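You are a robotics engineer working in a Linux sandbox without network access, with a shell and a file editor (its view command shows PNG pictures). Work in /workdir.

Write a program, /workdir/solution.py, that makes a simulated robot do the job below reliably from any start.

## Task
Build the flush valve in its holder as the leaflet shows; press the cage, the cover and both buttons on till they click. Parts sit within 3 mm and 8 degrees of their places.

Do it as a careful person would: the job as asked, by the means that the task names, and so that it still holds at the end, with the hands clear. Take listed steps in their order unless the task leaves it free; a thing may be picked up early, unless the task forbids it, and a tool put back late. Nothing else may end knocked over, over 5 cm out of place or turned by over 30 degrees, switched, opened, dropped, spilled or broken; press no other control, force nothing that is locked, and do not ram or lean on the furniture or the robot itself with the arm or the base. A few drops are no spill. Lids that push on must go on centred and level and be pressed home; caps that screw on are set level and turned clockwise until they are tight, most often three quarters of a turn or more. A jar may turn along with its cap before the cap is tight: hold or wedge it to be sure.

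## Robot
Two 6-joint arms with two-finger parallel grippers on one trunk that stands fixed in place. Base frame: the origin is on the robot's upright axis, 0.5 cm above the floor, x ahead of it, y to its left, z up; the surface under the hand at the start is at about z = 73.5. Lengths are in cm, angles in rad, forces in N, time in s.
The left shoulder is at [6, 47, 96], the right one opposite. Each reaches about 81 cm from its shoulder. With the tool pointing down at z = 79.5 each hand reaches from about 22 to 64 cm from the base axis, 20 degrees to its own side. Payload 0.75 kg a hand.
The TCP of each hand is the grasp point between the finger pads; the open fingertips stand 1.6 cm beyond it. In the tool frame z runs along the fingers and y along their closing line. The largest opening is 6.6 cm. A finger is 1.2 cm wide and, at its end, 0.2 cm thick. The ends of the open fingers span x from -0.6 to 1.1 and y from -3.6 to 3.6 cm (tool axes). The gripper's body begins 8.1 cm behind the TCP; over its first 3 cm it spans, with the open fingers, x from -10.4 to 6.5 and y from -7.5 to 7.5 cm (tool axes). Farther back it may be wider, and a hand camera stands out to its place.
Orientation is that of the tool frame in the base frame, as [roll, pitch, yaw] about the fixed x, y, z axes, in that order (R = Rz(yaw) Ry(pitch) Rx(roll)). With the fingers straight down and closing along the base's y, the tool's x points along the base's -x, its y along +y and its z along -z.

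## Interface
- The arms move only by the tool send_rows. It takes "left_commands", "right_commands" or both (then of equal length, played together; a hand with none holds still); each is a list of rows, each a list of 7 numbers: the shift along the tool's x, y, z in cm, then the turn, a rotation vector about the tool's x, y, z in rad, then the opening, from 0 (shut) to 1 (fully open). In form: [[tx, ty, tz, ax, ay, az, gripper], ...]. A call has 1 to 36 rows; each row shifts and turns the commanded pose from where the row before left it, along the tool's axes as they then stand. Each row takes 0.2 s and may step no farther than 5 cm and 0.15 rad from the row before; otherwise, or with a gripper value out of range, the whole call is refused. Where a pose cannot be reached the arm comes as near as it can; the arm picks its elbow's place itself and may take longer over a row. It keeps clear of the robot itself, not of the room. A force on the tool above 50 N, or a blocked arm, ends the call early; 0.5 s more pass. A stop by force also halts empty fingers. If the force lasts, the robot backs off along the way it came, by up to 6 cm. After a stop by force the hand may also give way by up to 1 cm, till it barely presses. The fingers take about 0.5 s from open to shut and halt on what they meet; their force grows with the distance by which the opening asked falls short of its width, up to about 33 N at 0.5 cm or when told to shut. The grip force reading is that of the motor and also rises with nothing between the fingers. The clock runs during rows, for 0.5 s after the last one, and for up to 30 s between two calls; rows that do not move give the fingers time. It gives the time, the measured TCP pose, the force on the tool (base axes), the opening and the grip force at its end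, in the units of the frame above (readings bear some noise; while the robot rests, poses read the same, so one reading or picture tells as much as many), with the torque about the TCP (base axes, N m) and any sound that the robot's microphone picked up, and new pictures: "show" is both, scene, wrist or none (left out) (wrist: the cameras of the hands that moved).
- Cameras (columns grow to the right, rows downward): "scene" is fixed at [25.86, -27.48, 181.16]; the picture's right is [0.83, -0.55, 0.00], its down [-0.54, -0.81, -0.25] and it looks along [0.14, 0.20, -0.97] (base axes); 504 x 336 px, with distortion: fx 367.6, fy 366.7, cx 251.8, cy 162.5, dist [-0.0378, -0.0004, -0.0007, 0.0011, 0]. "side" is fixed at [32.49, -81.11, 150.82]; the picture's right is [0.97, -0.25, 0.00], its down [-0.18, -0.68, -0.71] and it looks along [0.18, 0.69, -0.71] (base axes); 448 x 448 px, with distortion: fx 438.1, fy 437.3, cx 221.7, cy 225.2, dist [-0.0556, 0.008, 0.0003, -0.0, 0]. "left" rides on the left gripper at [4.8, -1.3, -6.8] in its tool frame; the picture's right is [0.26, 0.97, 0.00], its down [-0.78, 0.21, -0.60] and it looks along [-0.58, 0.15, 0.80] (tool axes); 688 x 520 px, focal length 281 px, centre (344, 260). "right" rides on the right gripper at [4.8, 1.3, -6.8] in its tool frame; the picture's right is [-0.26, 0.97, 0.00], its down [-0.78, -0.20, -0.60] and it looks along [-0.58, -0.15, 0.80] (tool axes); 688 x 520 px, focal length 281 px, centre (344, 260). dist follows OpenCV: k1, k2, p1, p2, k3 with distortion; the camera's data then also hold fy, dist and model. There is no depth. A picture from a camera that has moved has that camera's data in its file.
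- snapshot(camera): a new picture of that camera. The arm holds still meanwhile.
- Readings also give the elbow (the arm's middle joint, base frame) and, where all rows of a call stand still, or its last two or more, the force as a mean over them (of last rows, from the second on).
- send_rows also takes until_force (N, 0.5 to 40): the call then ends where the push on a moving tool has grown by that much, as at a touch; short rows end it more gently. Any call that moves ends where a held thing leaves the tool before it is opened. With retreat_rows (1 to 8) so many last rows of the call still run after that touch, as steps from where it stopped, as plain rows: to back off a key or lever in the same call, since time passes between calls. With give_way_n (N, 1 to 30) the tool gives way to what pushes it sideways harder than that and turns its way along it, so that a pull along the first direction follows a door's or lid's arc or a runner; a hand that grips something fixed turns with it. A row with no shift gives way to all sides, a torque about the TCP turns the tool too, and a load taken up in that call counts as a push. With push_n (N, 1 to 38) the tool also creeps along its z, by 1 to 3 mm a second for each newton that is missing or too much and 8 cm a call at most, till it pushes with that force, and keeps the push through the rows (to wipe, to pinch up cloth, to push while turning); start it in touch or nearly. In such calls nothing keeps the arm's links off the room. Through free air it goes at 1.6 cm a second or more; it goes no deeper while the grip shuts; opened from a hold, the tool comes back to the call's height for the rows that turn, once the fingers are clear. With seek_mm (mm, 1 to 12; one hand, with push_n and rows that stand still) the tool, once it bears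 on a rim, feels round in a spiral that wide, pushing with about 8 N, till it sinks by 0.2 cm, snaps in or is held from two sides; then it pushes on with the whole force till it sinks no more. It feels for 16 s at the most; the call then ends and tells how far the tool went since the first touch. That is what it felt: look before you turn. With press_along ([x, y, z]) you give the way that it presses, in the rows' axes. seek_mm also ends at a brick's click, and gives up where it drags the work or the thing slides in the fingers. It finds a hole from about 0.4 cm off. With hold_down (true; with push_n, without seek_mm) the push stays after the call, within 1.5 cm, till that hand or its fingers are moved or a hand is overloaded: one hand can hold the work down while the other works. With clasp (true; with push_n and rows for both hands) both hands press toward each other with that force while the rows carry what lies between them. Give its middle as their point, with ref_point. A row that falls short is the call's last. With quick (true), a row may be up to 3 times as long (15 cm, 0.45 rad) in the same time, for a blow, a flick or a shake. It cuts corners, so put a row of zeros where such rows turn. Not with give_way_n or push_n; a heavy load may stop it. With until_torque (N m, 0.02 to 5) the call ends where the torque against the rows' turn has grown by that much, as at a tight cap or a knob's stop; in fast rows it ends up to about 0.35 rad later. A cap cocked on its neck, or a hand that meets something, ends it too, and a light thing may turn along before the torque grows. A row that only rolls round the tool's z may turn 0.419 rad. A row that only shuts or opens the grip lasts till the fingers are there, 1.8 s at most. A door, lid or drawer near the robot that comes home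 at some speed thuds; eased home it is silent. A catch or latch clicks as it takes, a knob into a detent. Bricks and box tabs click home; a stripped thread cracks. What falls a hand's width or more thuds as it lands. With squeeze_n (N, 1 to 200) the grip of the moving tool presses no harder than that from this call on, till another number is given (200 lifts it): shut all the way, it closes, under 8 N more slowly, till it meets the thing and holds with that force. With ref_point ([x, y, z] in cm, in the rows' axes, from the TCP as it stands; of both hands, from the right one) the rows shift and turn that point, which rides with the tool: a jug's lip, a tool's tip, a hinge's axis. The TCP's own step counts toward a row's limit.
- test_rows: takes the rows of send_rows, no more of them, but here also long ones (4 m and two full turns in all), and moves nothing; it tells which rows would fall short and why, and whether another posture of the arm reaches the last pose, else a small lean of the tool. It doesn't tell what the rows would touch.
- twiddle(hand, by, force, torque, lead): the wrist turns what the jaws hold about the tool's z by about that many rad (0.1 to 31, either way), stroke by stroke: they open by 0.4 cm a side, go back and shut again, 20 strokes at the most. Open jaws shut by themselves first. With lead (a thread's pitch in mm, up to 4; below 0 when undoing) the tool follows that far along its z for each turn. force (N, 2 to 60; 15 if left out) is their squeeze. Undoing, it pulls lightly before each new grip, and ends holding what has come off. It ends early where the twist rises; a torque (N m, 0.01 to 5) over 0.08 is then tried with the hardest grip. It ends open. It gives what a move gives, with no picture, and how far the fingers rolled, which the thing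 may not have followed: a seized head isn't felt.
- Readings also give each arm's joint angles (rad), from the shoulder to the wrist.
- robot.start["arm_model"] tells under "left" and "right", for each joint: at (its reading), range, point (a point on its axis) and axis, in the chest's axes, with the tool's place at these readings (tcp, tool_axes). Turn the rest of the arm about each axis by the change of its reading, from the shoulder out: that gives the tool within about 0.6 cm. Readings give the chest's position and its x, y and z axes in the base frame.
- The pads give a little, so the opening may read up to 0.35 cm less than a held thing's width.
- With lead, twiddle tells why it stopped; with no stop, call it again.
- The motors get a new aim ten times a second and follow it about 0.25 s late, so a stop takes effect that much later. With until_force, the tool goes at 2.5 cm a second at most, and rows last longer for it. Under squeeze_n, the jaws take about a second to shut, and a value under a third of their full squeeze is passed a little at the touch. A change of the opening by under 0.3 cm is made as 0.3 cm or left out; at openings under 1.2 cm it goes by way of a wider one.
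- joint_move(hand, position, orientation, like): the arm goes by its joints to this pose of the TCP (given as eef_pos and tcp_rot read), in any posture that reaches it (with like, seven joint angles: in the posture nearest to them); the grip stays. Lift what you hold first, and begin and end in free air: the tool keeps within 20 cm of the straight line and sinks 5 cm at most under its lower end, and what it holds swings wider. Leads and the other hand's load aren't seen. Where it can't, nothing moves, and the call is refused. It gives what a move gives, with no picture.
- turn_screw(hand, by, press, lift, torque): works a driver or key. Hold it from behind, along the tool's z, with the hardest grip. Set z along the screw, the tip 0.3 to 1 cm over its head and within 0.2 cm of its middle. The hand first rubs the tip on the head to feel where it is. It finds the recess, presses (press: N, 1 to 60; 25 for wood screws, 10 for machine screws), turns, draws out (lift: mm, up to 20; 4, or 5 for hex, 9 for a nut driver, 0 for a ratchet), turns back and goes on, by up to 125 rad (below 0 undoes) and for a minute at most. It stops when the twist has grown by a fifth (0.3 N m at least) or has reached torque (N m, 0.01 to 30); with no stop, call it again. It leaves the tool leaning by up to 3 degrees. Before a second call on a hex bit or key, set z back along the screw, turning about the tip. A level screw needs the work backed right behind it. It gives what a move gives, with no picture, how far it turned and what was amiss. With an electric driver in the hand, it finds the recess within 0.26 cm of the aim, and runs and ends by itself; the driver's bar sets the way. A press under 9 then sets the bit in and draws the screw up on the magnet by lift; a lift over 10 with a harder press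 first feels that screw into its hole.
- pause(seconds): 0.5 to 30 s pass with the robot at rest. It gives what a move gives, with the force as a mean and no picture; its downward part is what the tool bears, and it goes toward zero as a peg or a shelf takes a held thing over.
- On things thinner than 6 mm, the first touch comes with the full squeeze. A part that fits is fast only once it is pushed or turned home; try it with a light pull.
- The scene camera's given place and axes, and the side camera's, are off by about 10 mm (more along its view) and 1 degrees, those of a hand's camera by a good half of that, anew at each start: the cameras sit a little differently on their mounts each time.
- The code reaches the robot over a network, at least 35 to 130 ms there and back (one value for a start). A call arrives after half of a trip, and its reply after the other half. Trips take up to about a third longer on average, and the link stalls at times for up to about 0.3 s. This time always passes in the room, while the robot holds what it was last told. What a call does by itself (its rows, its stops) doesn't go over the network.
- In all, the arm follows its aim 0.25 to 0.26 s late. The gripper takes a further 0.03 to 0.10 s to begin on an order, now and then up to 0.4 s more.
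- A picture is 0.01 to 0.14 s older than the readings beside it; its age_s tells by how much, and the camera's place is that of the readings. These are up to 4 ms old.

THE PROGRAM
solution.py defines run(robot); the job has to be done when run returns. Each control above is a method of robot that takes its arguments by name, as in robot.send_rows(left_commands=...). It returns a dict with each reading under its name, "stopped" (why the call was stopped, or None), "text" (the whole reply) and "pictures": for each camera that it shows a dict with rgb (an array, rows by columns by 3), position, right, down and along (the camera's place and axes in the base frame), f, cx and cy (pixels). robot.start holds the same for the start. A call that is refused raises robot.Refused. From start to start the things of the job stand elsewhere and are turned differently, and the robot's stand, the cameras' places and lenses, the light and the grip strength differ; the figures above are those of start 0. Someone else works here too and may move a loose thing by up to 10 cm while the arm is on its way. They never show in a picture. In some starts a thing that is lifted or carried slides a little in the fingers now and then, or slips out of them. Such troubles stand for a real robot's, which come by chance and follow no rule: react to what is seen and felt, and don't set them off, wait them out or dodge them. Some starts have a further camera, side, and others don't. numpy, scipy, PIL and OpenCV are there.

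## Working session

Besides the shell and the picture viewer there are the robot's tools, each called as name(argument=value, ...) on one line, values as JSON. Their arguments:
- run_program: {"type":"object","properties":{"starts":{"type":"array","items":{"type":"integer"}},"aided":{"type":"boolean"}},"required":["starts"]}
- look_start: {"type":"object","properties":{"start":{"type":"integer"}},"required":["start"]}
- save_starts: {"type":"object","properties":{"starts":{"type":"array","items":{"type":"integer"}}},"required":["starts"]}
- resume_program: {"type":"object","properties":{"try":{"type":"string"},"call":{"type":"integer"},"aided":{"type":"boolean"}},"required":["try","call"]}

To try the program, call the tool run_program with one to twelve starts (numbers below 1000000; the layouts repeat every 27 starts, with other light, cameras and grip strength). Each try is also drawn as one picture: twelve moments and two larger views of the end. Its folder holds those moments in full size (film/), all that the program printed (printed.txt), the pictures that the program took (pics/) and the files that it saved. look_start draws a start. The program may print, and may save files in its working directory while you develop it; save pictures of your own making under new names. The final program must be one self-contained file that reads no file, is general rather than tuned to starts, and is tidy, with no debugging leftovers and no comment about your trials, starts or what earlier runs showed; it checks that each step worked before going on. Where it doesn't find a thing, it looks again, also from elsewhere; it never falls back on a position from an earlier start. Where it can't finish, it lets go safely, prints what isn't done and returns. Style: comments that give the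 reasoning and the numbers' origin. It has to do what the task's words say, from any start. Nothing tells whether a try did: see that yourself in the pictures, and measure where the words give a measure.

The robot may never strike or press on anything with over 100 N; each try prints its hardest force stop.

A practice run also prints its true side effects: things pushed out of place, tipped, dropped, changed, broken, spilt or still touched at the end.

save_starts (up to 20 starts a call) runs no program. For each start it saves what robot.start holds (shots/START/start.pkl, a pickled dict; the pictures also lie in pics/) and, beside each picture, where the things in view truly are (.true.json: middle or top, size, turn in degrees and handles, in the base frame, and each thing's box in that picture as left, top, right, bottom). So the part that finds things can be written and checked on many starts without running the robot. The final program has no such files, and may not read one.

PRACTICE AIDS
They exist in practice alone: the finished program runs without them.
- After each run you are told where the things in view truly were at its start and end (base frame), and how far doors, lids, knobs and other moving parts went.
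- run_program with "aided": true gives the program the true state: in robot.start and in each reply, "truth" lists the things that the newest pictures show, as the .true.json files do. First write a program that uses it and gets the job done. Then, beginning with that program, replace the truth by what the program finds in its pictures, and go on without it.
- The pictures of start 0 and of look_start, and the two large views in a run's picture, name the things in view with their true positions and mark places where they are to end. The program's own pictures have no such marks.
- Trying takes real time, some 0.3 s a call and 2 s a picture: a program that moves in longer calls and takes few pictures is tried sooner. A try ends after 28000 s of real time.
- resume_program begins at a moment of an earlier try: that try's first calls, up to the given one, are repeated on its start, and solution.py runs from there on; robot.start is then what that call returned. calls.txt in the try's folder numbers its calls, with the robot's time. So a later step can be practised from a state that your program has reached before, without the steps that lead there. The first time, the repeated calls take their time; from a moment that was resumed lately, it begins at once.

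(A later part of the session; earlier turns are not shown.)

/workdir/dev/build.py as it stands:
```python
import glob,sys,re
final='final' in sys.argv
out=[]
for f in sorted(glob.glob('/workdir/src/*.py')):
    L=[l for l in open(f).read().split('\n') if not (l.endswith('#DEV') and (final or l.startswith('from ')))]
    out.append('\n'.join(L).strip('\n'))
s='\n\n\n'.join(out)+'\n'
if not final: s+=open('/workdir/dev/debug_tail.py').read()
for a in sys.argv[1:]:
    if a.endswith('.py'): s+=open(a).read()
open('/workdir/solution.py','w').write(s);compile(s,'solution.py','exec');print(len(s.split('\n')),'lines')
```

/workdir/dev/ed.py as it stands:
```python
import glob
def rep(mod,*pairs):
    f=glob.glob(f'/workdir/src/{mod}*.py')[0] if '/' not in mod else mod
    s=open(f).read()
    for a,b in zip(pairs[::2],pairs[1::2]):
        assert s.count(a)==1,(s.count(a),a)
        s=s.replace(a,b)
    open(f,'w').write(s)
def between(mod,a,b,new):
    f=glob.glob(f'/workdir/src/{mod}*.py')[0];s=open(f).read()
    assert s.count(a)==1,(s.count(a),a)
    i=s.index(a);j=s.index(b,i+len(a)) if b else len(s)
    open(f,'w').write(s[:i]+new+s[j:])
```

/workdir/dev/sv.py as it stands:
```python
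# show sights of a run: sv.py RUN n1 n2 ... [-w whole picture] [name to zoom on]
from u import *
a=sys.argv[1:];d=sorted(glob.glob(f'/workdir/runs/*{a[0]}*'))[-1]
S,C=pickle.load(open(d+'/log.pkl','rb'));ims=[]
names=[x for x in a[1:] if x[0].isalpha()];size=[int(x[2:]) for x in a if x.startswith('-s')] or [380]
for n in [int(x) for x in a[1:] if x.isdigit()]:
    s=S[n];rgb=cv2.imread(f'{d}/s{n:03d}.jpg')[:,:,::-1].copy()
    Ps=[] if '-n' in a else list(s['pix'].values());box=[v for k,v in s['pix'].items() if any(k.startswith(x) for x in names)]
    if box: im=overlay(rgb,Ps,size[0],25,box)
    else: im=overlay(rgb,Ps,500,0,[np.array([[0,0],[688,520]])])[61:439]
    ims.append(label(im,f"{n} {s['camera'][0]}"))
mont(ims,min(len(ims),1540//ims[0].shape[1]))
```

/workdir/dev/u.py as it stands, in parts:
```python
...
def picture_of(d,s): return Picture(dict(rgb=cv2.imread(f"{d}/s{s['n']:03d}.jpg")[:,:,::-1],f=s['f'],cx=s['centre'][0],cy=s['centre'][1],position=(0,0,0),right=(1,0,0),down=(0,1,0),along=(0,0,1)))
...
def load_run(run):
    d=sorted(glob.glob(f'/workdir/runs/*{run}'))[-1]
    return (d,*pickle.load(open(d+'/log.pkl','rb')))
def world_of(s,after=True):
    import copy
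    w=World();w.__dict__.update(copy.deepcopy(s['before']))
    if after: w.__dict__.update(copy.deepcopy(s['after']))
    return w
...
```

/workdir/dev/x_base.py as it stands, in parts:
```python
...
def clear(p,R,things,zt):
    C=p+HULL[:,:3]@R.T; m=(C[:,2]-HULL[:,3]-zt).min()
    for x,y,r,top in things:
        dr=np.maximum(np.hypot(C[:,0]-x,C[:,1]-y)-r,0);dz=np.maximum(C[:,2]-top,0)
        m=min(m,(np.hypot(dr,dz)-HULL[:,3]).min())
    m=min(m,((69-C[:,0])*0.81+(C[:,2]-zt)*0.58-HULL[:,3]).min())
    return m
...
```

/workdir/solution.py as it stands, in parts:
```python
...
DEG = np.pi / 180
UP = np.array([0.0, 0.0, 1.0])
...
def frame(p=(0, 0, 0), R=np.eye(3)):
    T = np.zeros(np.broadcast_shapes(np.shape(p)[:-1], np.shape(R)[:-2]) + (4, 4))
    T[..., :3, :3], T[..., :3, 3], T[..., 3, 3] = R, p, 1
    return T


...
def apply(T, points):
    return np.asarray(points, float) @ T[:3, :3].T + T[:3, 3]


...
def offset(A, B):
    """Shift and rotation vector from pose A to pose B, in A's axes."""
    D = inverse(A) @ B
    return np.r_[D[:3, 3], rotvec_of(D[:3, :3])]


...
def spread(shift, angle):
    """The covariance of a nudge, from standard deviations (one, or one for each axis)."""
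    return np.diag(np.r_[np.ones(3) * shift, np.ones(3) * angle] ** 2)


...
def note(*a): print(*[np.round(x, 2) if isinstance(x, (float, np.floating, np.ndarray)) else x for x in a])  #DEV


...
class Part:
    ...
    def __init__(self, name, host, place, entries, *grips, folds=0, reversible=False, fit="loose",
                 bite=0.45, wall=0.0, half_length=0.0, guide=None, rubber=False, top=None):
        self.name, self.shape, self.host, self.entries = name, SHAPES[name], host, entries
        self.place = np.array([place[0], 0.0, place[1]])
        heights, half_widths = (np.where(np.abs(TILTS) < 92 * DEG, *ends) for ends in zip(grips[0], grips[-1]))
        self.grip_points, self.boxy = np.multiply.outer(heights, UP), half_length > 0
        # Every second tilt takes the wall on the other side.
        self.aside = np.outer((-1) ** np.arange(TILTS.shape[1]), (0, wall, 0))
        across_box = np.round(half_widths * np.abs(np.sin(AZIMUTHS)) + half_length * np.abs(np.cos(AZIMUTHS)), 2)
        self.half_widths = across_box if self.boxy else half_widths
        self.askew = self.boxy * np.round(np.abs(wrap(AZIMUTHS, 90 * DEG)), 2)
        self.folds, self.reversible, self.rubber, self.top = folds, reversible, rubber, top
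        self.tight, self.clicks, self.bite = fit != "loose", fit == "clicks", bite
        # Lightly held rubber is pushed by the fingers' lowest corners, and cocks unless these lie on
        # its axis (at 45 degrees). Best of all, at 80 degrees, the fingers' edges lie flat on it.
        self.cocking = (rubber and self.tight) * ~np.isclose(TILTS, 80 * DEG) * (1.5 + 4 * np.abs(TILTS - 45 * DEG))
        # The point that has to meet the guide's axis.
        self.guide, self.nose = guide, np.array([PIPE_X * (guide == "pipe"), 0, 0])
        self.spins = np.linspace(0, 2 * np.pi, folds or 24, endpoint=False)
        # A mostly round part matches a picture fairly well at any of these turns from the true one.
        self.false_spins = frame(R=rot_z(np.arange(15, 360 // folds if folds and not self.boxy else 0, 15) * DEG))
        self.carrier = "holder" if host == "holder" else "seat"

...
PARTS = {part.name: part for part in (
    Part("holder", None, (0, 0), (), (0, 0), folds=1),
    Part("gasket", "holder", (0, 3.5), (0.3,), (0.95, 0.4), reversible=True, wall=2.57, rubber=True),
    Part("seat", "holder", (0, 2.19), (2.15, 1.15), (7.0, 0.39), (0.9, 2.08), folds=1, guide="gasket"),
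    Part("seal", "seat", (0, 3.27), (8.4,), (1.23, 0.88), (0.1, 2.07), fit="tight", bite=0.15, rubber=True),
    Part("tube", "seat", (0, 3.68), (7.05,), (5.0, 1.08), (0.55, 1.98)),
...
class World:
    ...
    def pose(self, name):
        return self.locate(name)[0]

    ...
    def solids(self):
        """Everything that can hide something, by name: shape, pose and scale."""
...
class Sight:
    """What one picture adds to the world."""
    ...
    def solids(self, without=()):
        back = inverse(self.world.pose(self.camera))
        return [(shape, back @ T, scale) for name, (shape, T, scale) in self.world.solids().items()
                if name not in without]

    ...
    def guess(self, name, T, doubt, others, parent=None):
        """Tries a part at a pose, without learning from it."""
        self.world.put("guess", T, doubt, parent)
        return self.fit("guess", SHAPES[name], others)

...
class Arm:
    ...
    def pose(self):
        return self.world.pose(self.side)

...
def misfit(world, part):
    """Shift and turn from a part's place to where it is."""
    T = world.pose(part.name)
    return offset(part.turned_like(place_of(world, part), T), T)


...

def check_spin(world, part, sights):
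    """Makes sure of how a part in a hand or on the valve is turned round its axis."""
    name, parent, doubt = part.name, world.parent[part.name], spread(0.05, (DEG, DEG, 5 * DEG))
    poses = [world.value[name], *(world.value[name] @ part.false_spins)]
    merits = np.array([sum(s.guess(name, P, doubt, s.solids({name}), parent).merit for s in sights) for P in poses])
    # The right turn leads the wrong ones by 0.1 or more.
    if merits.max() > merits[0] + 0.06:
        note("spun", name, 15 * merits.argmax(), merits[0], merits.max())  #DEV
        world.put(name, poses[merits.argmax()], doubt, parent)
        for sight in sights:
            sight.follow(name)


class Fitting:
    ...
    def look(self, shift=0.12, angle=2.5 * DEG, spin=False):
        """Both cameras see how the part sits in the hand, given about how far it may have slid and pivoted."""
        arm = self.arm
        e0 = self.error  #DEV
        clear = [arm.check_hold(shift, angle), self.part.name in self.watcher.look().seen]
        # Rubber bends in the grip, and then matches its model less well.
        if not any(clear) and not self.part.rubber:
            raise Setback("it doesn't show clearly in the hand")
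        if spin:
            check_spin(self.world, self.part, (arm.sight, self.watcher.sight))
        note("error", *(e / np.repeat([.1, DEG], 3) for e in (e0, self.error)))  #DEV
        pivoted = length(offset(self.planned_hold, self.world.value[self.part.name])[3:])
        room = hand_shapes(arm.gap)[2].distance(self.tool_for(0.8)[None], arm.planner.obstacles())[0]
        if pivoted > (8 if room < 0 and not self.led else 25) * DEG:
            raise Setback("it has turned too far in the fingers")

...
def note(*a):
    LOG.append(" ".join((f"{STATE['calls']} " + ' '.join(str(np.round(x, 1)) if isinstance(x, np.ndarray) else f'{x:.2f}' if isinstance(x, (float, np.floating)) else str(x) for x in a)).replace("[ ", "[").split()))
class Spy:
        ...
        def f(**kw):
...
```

```bash
cd /workdir && sed -n 60,203p src/c_view.py; sed -n 1,140p src/g_sight.py; cat dev/u.py | sed -n 1,60p | grep -A8 "def picture_of\|def world_of"
```

```text
class Edges:
    """The edge samples of one solid that a camera can see, with the contrast to expect."""

    def __init__(self, picture, solid, solids, up, most=400):
        shape, T, scale = solid
        local, along, out, keep = shape.edges(inverse(T)[:3, 3] / scale)
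        point = apply(T, local * scale)
        keep &= (point[:, 2] > 1.5) & picture.holds(picture.project(point))
        index = np.flatnonzero(keep)
        index = index[np.linspace(0, len(index) - 1, min(len(index), 2 * most)).astype(int)]
        # A sample lifted 0.2 mm off its edge is in view if nothing lies before it.
        lifted = apply(T, (local[index] + 0.02 * out[index]) * scale)
        index = index[first_hit(solids, lifted)[0] > 0.998]
        point = point[index]
        pixel = picture.project(point)
        run = (picture.project(point + 0.01 * along[index] @ T[:3, :3].T) - pixel) / 0.01
        normal = unit(run)[:, ::-1] * (1, -1)
        # The faces 1.5 px to either side tell the colour step. Light comes from above:
        # upright walls are about 0.4 darker in log brightness than level faces.
        colours = np.array([s[0].colour for s in solids] + [np.log(BACKDROP)])
        shiny = np.array([s[0].shiny for s in solids] + [False])
        reach, which, face = (a.reshape(2, len(index), *a.shape[1:]) for a in first_hit(
            solids, picture.rays(np.r_[pixel + 1.5 * normal, pixel - 1.5 * normal])))
        shade = np.where(which < 0, 0, 0.4 * (face @ up - 1))
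        colour = (colours[which] + shade[..., None]) @ OPPONENT.T
        step = colour[0] - colour[1]
        tinted = length(step[:, 1:]) > 0.3
        either_way = ~tinted & ((np.abs(step[:, 0]) < 0.3) | shiny[which].any(0))
        step[:, 0] = np.where(either_way, np.copysign(0.4, step[:, 0]), step[:, 0] * np.where(tinted, 0.4, 1))
        # Creases inside one smooth face (where two pieces of the model meet) don't show.
        with np.errstate(invalid="ignore"):
            seen = ((which[0] != which[1]) | (np.sum(face[0] * face[1], 1) < 0.9)
                    | (np.abs(reach[0] - reach[1]) > 0.5) | shape.shiny)
        self.index, self.local, self.pixel = index[seen], local[index[seen]], pixel[seen]
        self.normal = normal[seen]
        self.contrast = unit(step[seen]).astype(np.float32)
        self.either_way = either_way[seen].astype(np.float32)
        # Samples closer together than 3 px see the same pixels and share their say.
        self.weight = np.minimum(1, length(run[seen]) * shape.spacing / 3)

    def match(self, picture, pixel, span):
        """For each sample, the way along its normal to the likeliest edge, and how clear that is."""
        steps = np.arange(-int(span) - 2, int(span) + 3)
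        strength = picture.strength(self, pixel[:, None] + steps[:, None] * self.normal[:, None])
        before, here, after = strength[:, :-2], strength[:, 1:-1], strength[:, 2:]
        peak = (here >= before) & (here > after) & (here > 0)
        way = steps[1:-1] + np.where(peak, (after - before) / (2 * (2 * here - before - after) + 1e-9), 0)
        merit = np.where(peak, np.sqrt(np.abs(here)), 0) * np.exp(-(way / span) ** 2)
        best = np.arange(len(pixel)), merit.argmax(1)
        return way[best], peak[best] * here[best] ** 2 / (here[best] ** 2 + picture.grain ** 2)

    def shift_scores(self, picture, span, stride=1.5):
        """The share of the edges found when all are shifted alike, over a square of shifts."""
        steps = np.arange(-int(span / stride), int(span / stride) + 1) * stride
        shifts = np.stack(np.meshgrid(steps, steps), -1).reshape(-1, 2)
        strength = np.maximum(picture.strength(self, self.pixel[:, None] + shifts), 0)
        score = self.weight @ (strength / (strength + 2 * picture.grain)) / self.weight.sum()
        return shifts, score


def pixel_motion(picture, T, local):
    """How the pixels of a solid's points move with a nudge of its pose (points x 2 x 6)."""
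    point = apply(T, local)
    lens = np.zeros((len(point), 2, 3))
    lens[:, 0, 0] = lens[:, 1, 1] = 1
    lens[:, :, 2] = -point[:, :2] / point[:, 2:]
    shift = (lens * (picture.f / point[:, 2, None, None])) @ T[:3, :3]
    return np.concatenate([shift, np.cross(local[:, None], shift)], 2)


class Fit:
    """Lays a solid's edges on those in a picture.

    The seven unknowns are a nudge of its pose and a change of its scale; prior is their
    covariance. amount tells how much edge is in view, support which share of it was found.
    """

    def __init__(self, picture, solid, others, up, prior, step=np.zeros(7)):
        self.picture, self.solid, self.others, self.up = picture, solid, others, up
        self.step, self.support, self.surprise = step, 0.0, 0.0
        if not self._trace():
            return
        # Shadows and blur shift an outline by some 0.3 px, and fatten or thin it
        # by as much, which looks like a change of scale.
        shift = 0.3 * length(solid[1][:3, 3]) / picture.f
        self.slack = np.diag(np.r_[[shift] * 3, [0.3 * DEG] * 3, 0.002 + 0.3 / self.edges.pixel.std(0).sum()] ** 2)
        prior = prior + self.slack
        stiffness = np.linalg.inv(prior)
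        span = self._shift(prior)
        rounds = 4 + int(3 * np.log(span / 2))
        for k, span in enumerate(np.maximum(span * 0.72 ** np.arange(rounds), 2)):
            if k % 3 == 1 and not self._trace():
                return
            pixel, motion = self._pixels()
            way, clear = self.edges.match(picture, pixel, span)
            J = np.einsum("ij,ijk->ik", self.edges.normal, motion)
            # A match is trusted to a third of the span that was searched, strays less.
            weight = clear * self.edges.weight / ((span / 3) ** 2 + way ** 2)
            self.information = J.T @ (J * weight[:, None])
            self.step = self.step + np.linalg.solve(self.information + stiffness,
                                                    J.T @ (weight * way) - stiffness @ self.step)
        say = self.edges.weight * (1 - 0.5 * self.edges.either_way)
        self.found = np.sqrt(clear) * np.exp(-(way / 1.3) ** 2)
        self.support = say @ self.found / say.sum()
        self.pull = stiffness @ self.step
        self.surprise = np.sqrt(self.step @ self.pull)

    @property
    def placed(self):
        shape, T, scale = self.solid
        return shape, T @ nudge(self.step), scale + self.step[6]

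    @property
    def merit(self):
        return self.support - 0.004 * self.surprise ** 2

    def _trace(self):
        self.edges = Edges(self.picture, self.placed, [self.placed] + self.others, self.up)
        self.amount = self.edges.weight.sum()
        return self.amount > 12

    def _pixels(self):
        _, T, scale = self.placed
        local = self.edges.local
        motion = pixel_motion(self.picture, T, local * scale)
        return (self.picture.project(apply(T, local * scale)),
                np.concatenate([motion, motion[..., :3] @ local[..., None]], 2))

    def _shift(self, prior):
        """Slides the whole outline to where it fits best; gives the span that is left to search."""
        motion = self._pixels()[1]
        mean = motion.mean(0)
        doubt = mean @ prior @ mean.T + np.eye(2)
        span = min(3 * np.sqrt(doubt.diagonal().max()), 45)
        if span > 4:
            shifts, score = self.edges.shift_scores(self.picture, span)
            score -= 0.005 * np.sum(shifts @ np.linalg.inv(doubt) * shifts, 1)
            gain = prior @ mean.T @ np.linalg.inv(doubt)
            self.step = self.step + gain @ shifts[score.argmax()]
            prior = prior - gain @ mean @ prior
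        J = np.einsum("ij,ijk->ik", self.edges.normal, motion)
        return np.clip(2.5 * np.sqrt(np.mean(np.sum(J @ prior * J, 1))), 2.5, 50)
from f_world import *  #DEV


# ---------------------------------------------------------------------------
# Reading a picture: following what is known, and recognising what is not.
# ---------------------------------------------------------------------------
def muted(hue):
    """Cameras differ most in how strong a strong colour comes out, so those are all made alike."""
    return unit(hue) * 0.7 * np.tanh(length(hue) / 0.7)


def grown(mask, border=0):
    """A mask made one pixel wider all round."""
    return cv2.dilate(mask.astype(np.uint8), np.ones((3, 3)), borderValue=border) > 0


def leading(guesses, most):
    """The best few of some guesses, which begin with their scores."""
    guesses = sorted(guesses, key=lambda guess: -guess[0])[:most]
    return [guess for guess in guesses if guess[0] > max(guesses[0][0] - 0.2, 0.3)]


class Sight:
    """What one picture adds to the world."""

    def __init__(self, world, picture, side):
        self.world, self.picture, self.side, self.camera = world, picture, side, side + " camera"
        self.readings = [(side, world.joints[side], world.gap[side]) for side in SHOULDER]
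        self.fits, self.seen, self.riddles = {}, set(), []

    def again(self):
        """Takes the world's arms back to the moment of this picture, to read it anew."""
        for reading in self.readings:
            self.world.read_arm(*reading)
        return Sight(self.world, self.picture, self.side)

    def read(self, search=False, fingers=False):
        if fingers:
            # The mount is least sure along the view, where an error isn't a mere shift of the outline.
            along = self.world.value[self.camera][:3, 2]
            self.follow(self.side, [np.r_[along * depth, 0, 0, 0, 0] for depth in (0, -0.8, 0.8, -1.6, 1.6)])
        doubted = set(self.world.missing)
        self.review()
        if search:
            # What failed to show from one side and shows from another may lie on another face than believed.
            for name in sorted(doubted & self.seen):
                self.confirm(PARTS[name])
            self.search()

    def solids(self, without=()):
        back = inverse(self.world.pose(self.camera))
        return [(shape, back @ T, scale) for name, (shape, T, scale) in self.world.solids().items()
                if name not in without]

    def fit(self, name, shape, others, step=np.zeros(7)):
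        world = self.world
        T, J = world.seen_from(self.camera, name)
        # Only what lies near the line of sight can hide it or stand behind it.
        line = apply(T, shape.middle)
        others = [(s, P, scale) for s, P, scale in others
                  if length(np.cross(apply(P, s.middle), unit(line)))
                  < s.radius + 2 + 1.3 * shape.radius * length(apply(P, s.middle)) / length(line)]
        solid = shape, T, 1 if name in SHOULDER else world.scale
        return Fit(self.picture, solid, others, world.pose(self.camera)[2, :3], J @ world.cov @ J.T, step)

    def accept(self, name, fit):
        self.world.learn(self.world.seen_from(self.camera, name)[1], fit)
        self.seen.add(name)
        self.fits[name] = fit

    def follow(self, name, steps=(np.zeros(7),)):
        """Refines a known pose, starting from each of some guesses. Gives the best fit, taken or not."""
        shape = SHAPES.get(name) or hand_shapes(self.world.gap[name])[0]
        others = self.solids({name} | self.world.missing)
        fit = max((self.fit(name, shape, others, step) for step in steps), key=lambda f: f.merit)
        # An outline laid on the wrong edges seldom finds 0.4 of its own; the right ones give 0.6 to 0.9.
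        if fit.merit > (0.6 if name in self.world.missing else 0.4):
            self.accept(name, fit)
        return fit

    def follow_held(self, name):
        """Follows a part in a hand from several guesses, since its edges have like ones close beside them."""
        # A spin of 3.5 degrees lays one edge of a cage's rib on the next.
        steps = [np.eye(7)[5] * spin * DEG for spin in ((0, -3.5, 3.5) if PARTS[name].folds else (0,))]
        if self.world.parent[name] != self.side:
            # The other hand's camera judges distance by size alone. It may have missed
            # a slide between the pads of 1 mm, or a pivot of the long pipe by 2 degrees.
            A, pivot = adjoint(inverse(self.world.value[name]) @ frame(PAD)), SHAPES[name].height * DEG / 6
            self.world.loosen(name, A @ spread((0.1, 0, 0.1), (0, pivot, 0)) @ A.T)
            steps += [np.r_[A[:, 4] * pivot * k, 0] for k in (-1.5, 1.5)]
        return self.follow(name, steps)

    def review(self):
        """Follows all known things, those that look largest first. Loose ones that fail to show go missing."""
        world = self.world
        eye = world.pose(self.camera)[:3, 3]
        for name in sorted(world.things, key=lambda n: length(world.pose(n)[:3, 3] - eye) / SHAPES[n].radius):
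            self.fits[name] = fit = self.follow_held(name) if world.parent[name] in SHOULDER else self.follow(name)
            if name in self.seen:
                world.missing.discard(name)
            elif world.loose(name) and fit.amount > 40 and fit.support < 0.25 and length(fit.solid[1][:3, 3]) < 45:
                world.missing.add(name)

    def guess(self, name, T, doubt, others, parent=None):
        """Tries a part at a pose, without learning from it."""
        self.world.put("guess", T, doubt, parent)
        return self.fit("guess", SHAPES[name], others)

    def mark_score(self, fit):
        """How plainly a button shows the mark of the face that should be in view: its dot or its pocket."""
        shape, T, scale = fit.placed
        height = fit.edges.local[:, 2]
        mark = (height == shape.height) | (height < 0)
        score = 0.5 * (fit.found[mark].mean() - 0.5) if fit.support and mark.any() else 0
        # The dot is mostly 0.4 to 0.9 darker, in log brightness, than the face all round it.
        rim = shape.points[shape.points[:, 2] == shape.height] * scale
        pixels = self.picture.project(np.array([apply(T, rim * (r, r, 1)) for r in (0.5, 1.45)]))
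        rgb = cv2.remap(self.picture.rgb, pixels.astype(np.float32), None, cv2.INTER_LINEAR)
        inner, outer = np.log(rgb.mean(-1) + 8)
        return score + (T[:3, 2] @ unit(T[:3, 3]) < -0.3) * np.clip(np.percentile(outer - inner, 10) - 0.25, 0, 0.25)

    def confirm(self, part):
        """Checks a loose part against its look-alikes: itself turned or on another face, or the other button."""
        world, name = self.world, part.name
        if not world.loose(name) or name in world.missing or self.fits[name].amount < 20:
            return
        T, others = world.pose(name), self.solids({name} | world.missing)
        level = T[:3, 2 if abs(T[2, 2]) < 0.8 else 0]
        # Once a button has been in the hand, it can only be mistaken for the other one where that one lies.
        kinds = [p for p in PARTS.values() if p is part or p.boxy and part.boxy and world.loose(p.name) and (
            name not in world.handled or p.name in world.things and length(offset(T, world.pose(p.name))[:3]) < 2)]
        rivals = [(kind, kind.resting(rot_z(yaw) @ rest, apply(T, part.shape.middle * world.scale), world.scale))
                  for kind in kinds for rest in kind.rests
                  for yaw in np.arctan2(level[1], level[0]) + np.arange(4) * 90 * DEG]
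        rivals += [(part, T @ spin) for spin in part.false_spins if part.folds > 1 or abs(T[2, 2]) > 0.99]

        def score(rival):
            kind, pose = rival
            # The filter has bent the camera's place by a millimetre or two to suit what it believes.
            fit = self.guess(kind.name, pose, world.footing(kind, pose, 0.3, 8 * DEG) + spread(0.15, 0), others)
def picture_of(d,s): return Picture(dict(rgb=cv2.imread(f"{d}/s{s['n']:03d}.jpg")[:,:,::-1],f=s['f'],cx=s['centre'][0],cy=s['centre'][1],position=(0,0,0),right=(1,0,0),down=(0,1,0),along=(0,0,1)))
def true_world(w,tr):
    tr={NAMES.get(k,k):t for k,t in tr.items()}
    k=(tr['pipe']['size'][2]+tr['seat']['size'][2]+tr['cage']['size'][2])/(12.08+11.67+9.06)
    z=np.mean([t['centre'][2]-t['size'][2]/2 for n,t in tr.items() if n in PARTS and n!='cage'])
    w.put('scale',np.array([k]),np.eye(1)*.002**2);w.put('robot',frame(-z*UP),spread((0,0,.02),0))
    for n,t in tr.items():
        if n in PARTS and n!='cage':
            T=PARTS[n].resting(rot_z(t['yaw']*DEG),np.array(t['centre']),k);w.put(n,T,w.footing(PARTS[n],T,.03,.3*DEG));w.missing.discard(n)
--
def world_of(s,after=True):
    import copy
    w=World();w.__dict__.update(copy.deepcopy(s['before']))
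    if after: w.__dict__.update(copy.deepcopy(s['after']))
    return w
def planner_of(S,n=-1):
    w0=world_of(S[29]);pl=Planner(world_of(S[n]));pl.table=[w0.pose(k)[:2,3] for k in w0.things+list(SHOULDER)]
    return pl
```

```bash
cd /workdir && cat > dev/slide.py <<'E'
from u import *
from solution import *
import solution
solution.note=lambda *a:None
Z=np.arange(-1.8,1.9,0.3)
def prof(d,s,name='pipe'):
    w=world_of(s); sg=Sight(w,picture_of(d,s),s['camera'].split()[0])
    doubt=spread((0.08,0.08,0.1),(1.5*DEG,1.5*DEG,0.1*DEG)); o=sg.solids({name})
    return np.array([sg.guess(name,w.value[name]@frame(z*UP),doubt,o,w.parent[name]).merit for z in Z]),w
for run in sys.argv[1:]:
    d,S,C=load_run(run)
    L=[l.split() for l in open(d+'/log.txt') if ' == ' in l]
    at={l[2]:int(l[0]) for l in L[::-1]}
    print(run)
    for s in S:
        if at['pipe']<s['call']<=at['cover'] and s['after']['parent']['pipe'] is not None:
            m,w=prof(d,s)
            true=s['truth']['overflow pipe']['centre'][2]+w.pose('robot')[2,3]-apply(w.pose('pipe'),6.04*w.scale*UP)[2]
            print(s['n'],s['camera'][0],s['after']['parent']['pipe'][0],'%5.2f'%true,'best %4.1f'%Z[m.argmax()],' '.join('%2d'%(100*x) for x in m))
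E
dev/py dev/slide.py 033_start243 033_start270 033_start271 033_start278;  python3 dev/sv.py 033_start243 141 142 143 150 151 152 153 pipe -s380
```

```text
033_start243
141 r r -2.13 best  0.6 53 49 50 49 48 53 54 53 65 64 61 59 60
142 r r -1.85 best  0.0 37 36 37 37 40 45 45 43 42 40 43 40 41
143 l r -1.46 best -1.5 86 88 86 76 78 76 70 74 71 69 71 66 64
144 r r -1.44 best -1.8 68 67 56 53 55 64 65 64 62 58 58 59 61
145 l r -1.40 best -1.5 79 83 76 72 69 66 68 66 64 63 61 59 60
146 r r -1.24 best -1.5 62 67 61 51 58 52 66 60 62 60 60 60 60
147 l r -1.23 best -1.2 73 80 80 72 74 68 64 64 64 64 62 60 57
148 r r  0.29 best -0.3 33 31 37 38 40 67 62 59 50 52 54 56 52
149 l r  0.18 best  0.3 73 72 72 75 77 76 80 80 75 76 72 69 63
150 r r  1.89 best  0.6 25 29 31 33 29 34 45 44 49 42 38 41 42
151 l r  1.43 best  1.5 65 69 67 72 72 68 71 72 74 74 83 83 71
152 l s  1.35 best  0.9 71 73 74 74 76 72 77 79 80 85 84 81 75
153 r s  1.35 best  0.9 29 31 30 32 33 32 35 36 58 65 61 60 49
033_start270
140 r r  0.29 best  0.6 41 44 45 46 49 66 65 63 72 67 68 66 64
141 r r  0.26 best  0.9 40 40 39 40 43 57 60 60 61 62 61 62 56
142 l r  0.24 best  0.0 64 68 69 66 70 85 88 86 79 65 64 64 62
143 r r  0.30 best  1.8 34 34 36 38 45 52 53 54 54 53 54 57 58
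144 l r  0.26 best  0.0 72 69 71 74 75 88 91 87 73 64 63 62 64
145 r r  0.36 best  0.0 34 34 37 38 46 57 62 55 57 53 48 53 56
146 l r  0.32 best  0.0 75 78 75 75 78 82 88 86 73 70 69 64 64
147 r r  0.28 best  0.0 35 35 37 38 31 57 66 59 57 55 53 53 52
148 l r  0.25 best  0.0 51 43 65 73 73 81 84 80 74 67 66 64 63
149 l s  0.45 best -0.3 61 56 63 64 78 84 83 78 76 73 71 68 66
150 r s  0.44 best  0.3 28 27 28 52 59 64 64 65 56 35 31 32 27
033_start271
144 r r -0.06 best  0.0 40 42 45 45 41 64 69 52 53 51 60 58 58
145 r r -0.05 best  0.0 42 46 46 46 46 52 70 56 56 68 66 65 69
146 l r -0.15 best  0.0 51 52 48 52 50 53 54 51 47 49 45 45 44
147 r r -0.13 best  1.8 41 40 43 43 45 47 61 59 51 61 57 64 65
148 l r -0.03 best  0.0 52 48 52 52 54 55 57 54 51 53 52 51 48
149 r r -0.07 best  0.0 39 40 42 42 42 50 68 63 49 54 56 55 60
150 l r -0.13 best -0.3 62 60 62 64 64 68 68 64 61 64 54 52 54
151 r r -0.02 best  0.0 40 40 39 39 42 47 68 63 52 59 52 54 57
152 l r -0.08 best -1.2 58 58 63 61 53 58 58 59 56 60 53 51 48
153 r r -0.08 best  0.0 39 41 42 41 38 61 63 49 53 61 55 56 62
154 l r -0.15 best  0.0 55 57 55 60 57 60 63 60 58 57 56 56 61
155 l s -0.18 best  0.0 54 51 47 57 56 59 69 66 60 53 55 56 61
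156 r s -0.13 best  0.0 25 24 49 58 64 68 69 67 55 37 34 33 32
033_start278
185 r r  0.06 best  0.0 47 50 56 58 59 69 86 81 74 72 70 68 66
186 r r  0.13 best  0.0 43 40 45 49 51 66 68 63 61 60 63 61 53
187 l r  0.05 best  0.0 70 70 70 75 74 78 85 83 73 72 70 67 64
188 r r  0.06 best  0.0 42 42 44 46 52 53 64 59 60 59 59 62 59
189 l r  0.05 best -0.6 78 76 78 74 80 74 77 76 67 69 68 71 71
190 r r  0.11 best  0.0 39 43 45 47 58 58 63 60 57 55 53 56 58
191 l r  0.05 best  0.3 62 76 73 74 72 79 80 80 80 74 66 68 64
192 r r  0.13 best  0.0 39 40 44 47 56 56 67 63 56 56 57 55 55
193 l r  0.03 best  0.3 54 54 50 63 67 69 80 83 70 69 66 65 67
194 l s -0.01 best  0.0 57 53 63 74 83 82 85 75 76 73 74 72 74
195 r s  0.05 best  0.0 39 41 42 48 63 68 71 70 65 39 39 36 36
```

View /tmp/a.png

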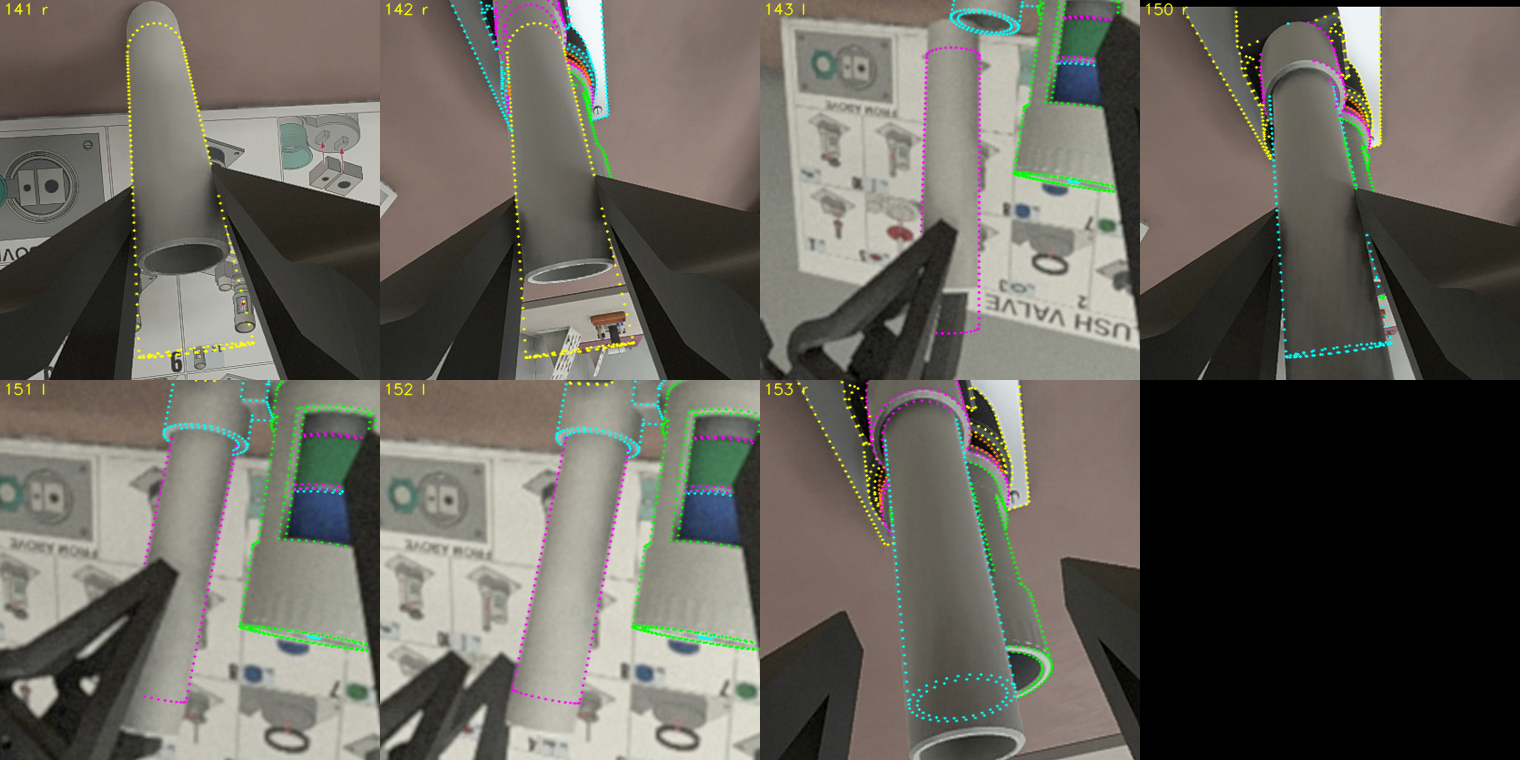

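```bash
cd /workdir && cat > /tmp/e.py <<'E'
from ed import *
rep('e_', '''        self.carrier = "holder" if''', '''        # So does the long, smooth pipe at any of these shifts along itself.
        self.false_shifts = frame(np.outer(0.4 * np.arange(-6, 7) if name == "pipe" else (), UP))
        self.carrier = "holder" if''')
rep('k_', '''def check_spin(world, part, sights):
    """Makes sure of how a part in a hand or on the valve is turned round its axis."""
    name, parent, doubt = part.name, world.parent[part.name], spread(0.05, (DEG, DEG, 5 * DEG))
    poses = [world.value[name], *(world.value[name] @ part.false_spins)]
''', '''def check_axis(world, part, sights):
    """Makes sure of how a part in a hand or on the valve is turned round its axis, or slid along it."""
    name, parent = part.name, world.parent[part.name]
    doubt = spread((0.05, 0.05, 0.05 if part.folds else 0.15), (DEG, DEG, 5 * DEG))
    poses = world.value[name] @ np.array([frame(), *part.false_spins, *part.false_shifts])
''', '''    # The right turn leads the wrong ones by 0.1 or more.''', '''    # The right pose leads the wrong ones by about 0.1 or more.''',
'''        note("spun", name, 15 * merits.argmax(), merits[0], merits.max())''','''        note("spun", name, offset(poses[0], poses[merits.argmax()])[2::3], merits[0], merits.max())''',
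'''        if spin:
            check_spin(''', '''        if spin or len(self.part.false_shifts):
            check_axis(''')
rep('l_', 'check_spin(', 'check_axis(')
E
dev/py /tmp/e.py; python3 dev/build.py; cat > dev/slide2.py <<'E'
from u import *
from solution import *
import solution,os
N=[]
solution.note=lambda *a:N.append(a)
for d in sorted(glob.glob('/workdir/runs/0[23]*')):
    run=d.split('/')[-1]
    if not os.path.exists(d+'/log.pkl') or run[:3] not in sys.argv[1:]: continue
    L=[l.split() for l in open(d+'/log.txt') if ' == ' in l]
    at={l[2]:int(l[0]) for l in L[::-1]}
    if 'cover' not in at: continue
    S,C=pickle.load(open(d+'/log.pkl','rb'));out=[]
    for a,b in zip(S,S[1:]):
        if at['pipe']<b['call']<=at['cover'] and b['after']['parent']['pipe'] is not None and b['call']==a['call']+1 and b['truth']:
            w=world_of(b); sg=[Sight(w,picture_of(d,s),s['camera'].split()[0]) for s in (a,b)]
            t=b['truth']; true=t['overflow pipe']['centre'][2]-t['valve seat']['centre'][2]-(2.6+6.04-5.835)*w.scale-0.09
            e0=misfit(w,PARTS['pipe'])[2]-true; N.clear()
            check_axis(w,PARTS['pipe'],sg)
            out.append('%.1f'%e0+('->%.1f(%.2f)'%(misfit(w,PARTS['pipe'])[2]-true,N[0][-1]-N[0][-2]) if N else ''))
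    print(run,' '.join(out),flush=True)
E
(dev/py dev/slide2.py 026 027 > /tmp/o1 & dev/py dev/slide2.py 031 033 > /tmp/o2; wait); cat /tmp/o1 /tmp/o2
```

```text
2500 lines
026_start162 0.1 0.0 0.1 0.1 -0.0
026_start166 0.0 -0.0 0.0 -0.0 -0.0
026_start167 0.1 -0.1 -0.1 -0.0 -0.1
026_start169 0.1 -0.0 -0.1 -0.1 -0.1
026_start172 0.1 0.0 -0.0 0.1 0.0
026_start174 0.1 0.1 -0.0 -0.0 0.0
027_start174 0.1 0.1 0.0 0.1 0.0
027_start175 -0.1 0.1 0.0 0.0 0.1
027_start189 0.0 0.1 0.0 0.1 -0.2
027_start190 -0.1 -0.0 -0.0 0.0 -0.0 0.0 0.2 0.0
027_start191 0.0 0.1 0.0 0.0 0.1 0.1 0.0
027_start193 -0.0 -0.0 -0.0 0.9 -0.1 1.1 0.0 1.2 -0.1 -0.1 0.1 -0.2
027_start196 0.0 0.0 -0.0 0.0 0.0 0.1 -0.1
031_start224 0.1 0.0 -0.0 0.0 -0.0
031_start226 0.0 -0.0 0.1 0.0 0.0
031_start229 0.1 -0.0 -0.1 -0.0 -0.1
031_start246 0.1 0.1 -0.0 -0.1 -0.0
031_start247 0.1 0.1 -0.0 -0.1 -0.1 0.0
031_start248 0.1 0.0 -0.1 -0.0 -0.2 -0.2 -0.1 -0.2
031_start250 0.0 0.1 -0.1 -0.1 -0.1 0.1 -0.1
033_start243 1.7->0.1(0.26) 1.5->-0.1(0.22) 1.4->-0.1(0.30) -0.0 -1.3->-0.1(0.32) -1.2->-0.0(0.39)
033_start270 0.1 0.0 0.0 0.1 -0.1
033_start271 0.1 -0.0 0.1 0.1 0.2 0.2
033_start272 0.1 0.0 0.1 0.1 -0.1
033_start273 0.1 0.1 -0.0 -0.1 0.0
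033_start274 -0.0 0.1 -0.0 -0.0 -0.0
033_start275 0.0 0.0 -0.2 -0.2 -0.1
033_start277 0.1 0.0 -0.0 -0.0 0.0
033_start278 0.1 0.1 0.1 0.1 0.1
033_start280 0.1 0.1 -0.0 0.1 0.0 0.0
033_start281 0.1 0.1 0.0 0.1 0.0
```

```bash
cd /workdir && python3 dev/build.py && python3 -c "import solution" && cp -r src bak/src_034; df -h /workdir | tail -1
```

```text
2500 lines
/dev/vda        252G   13G   70G  15% /
```

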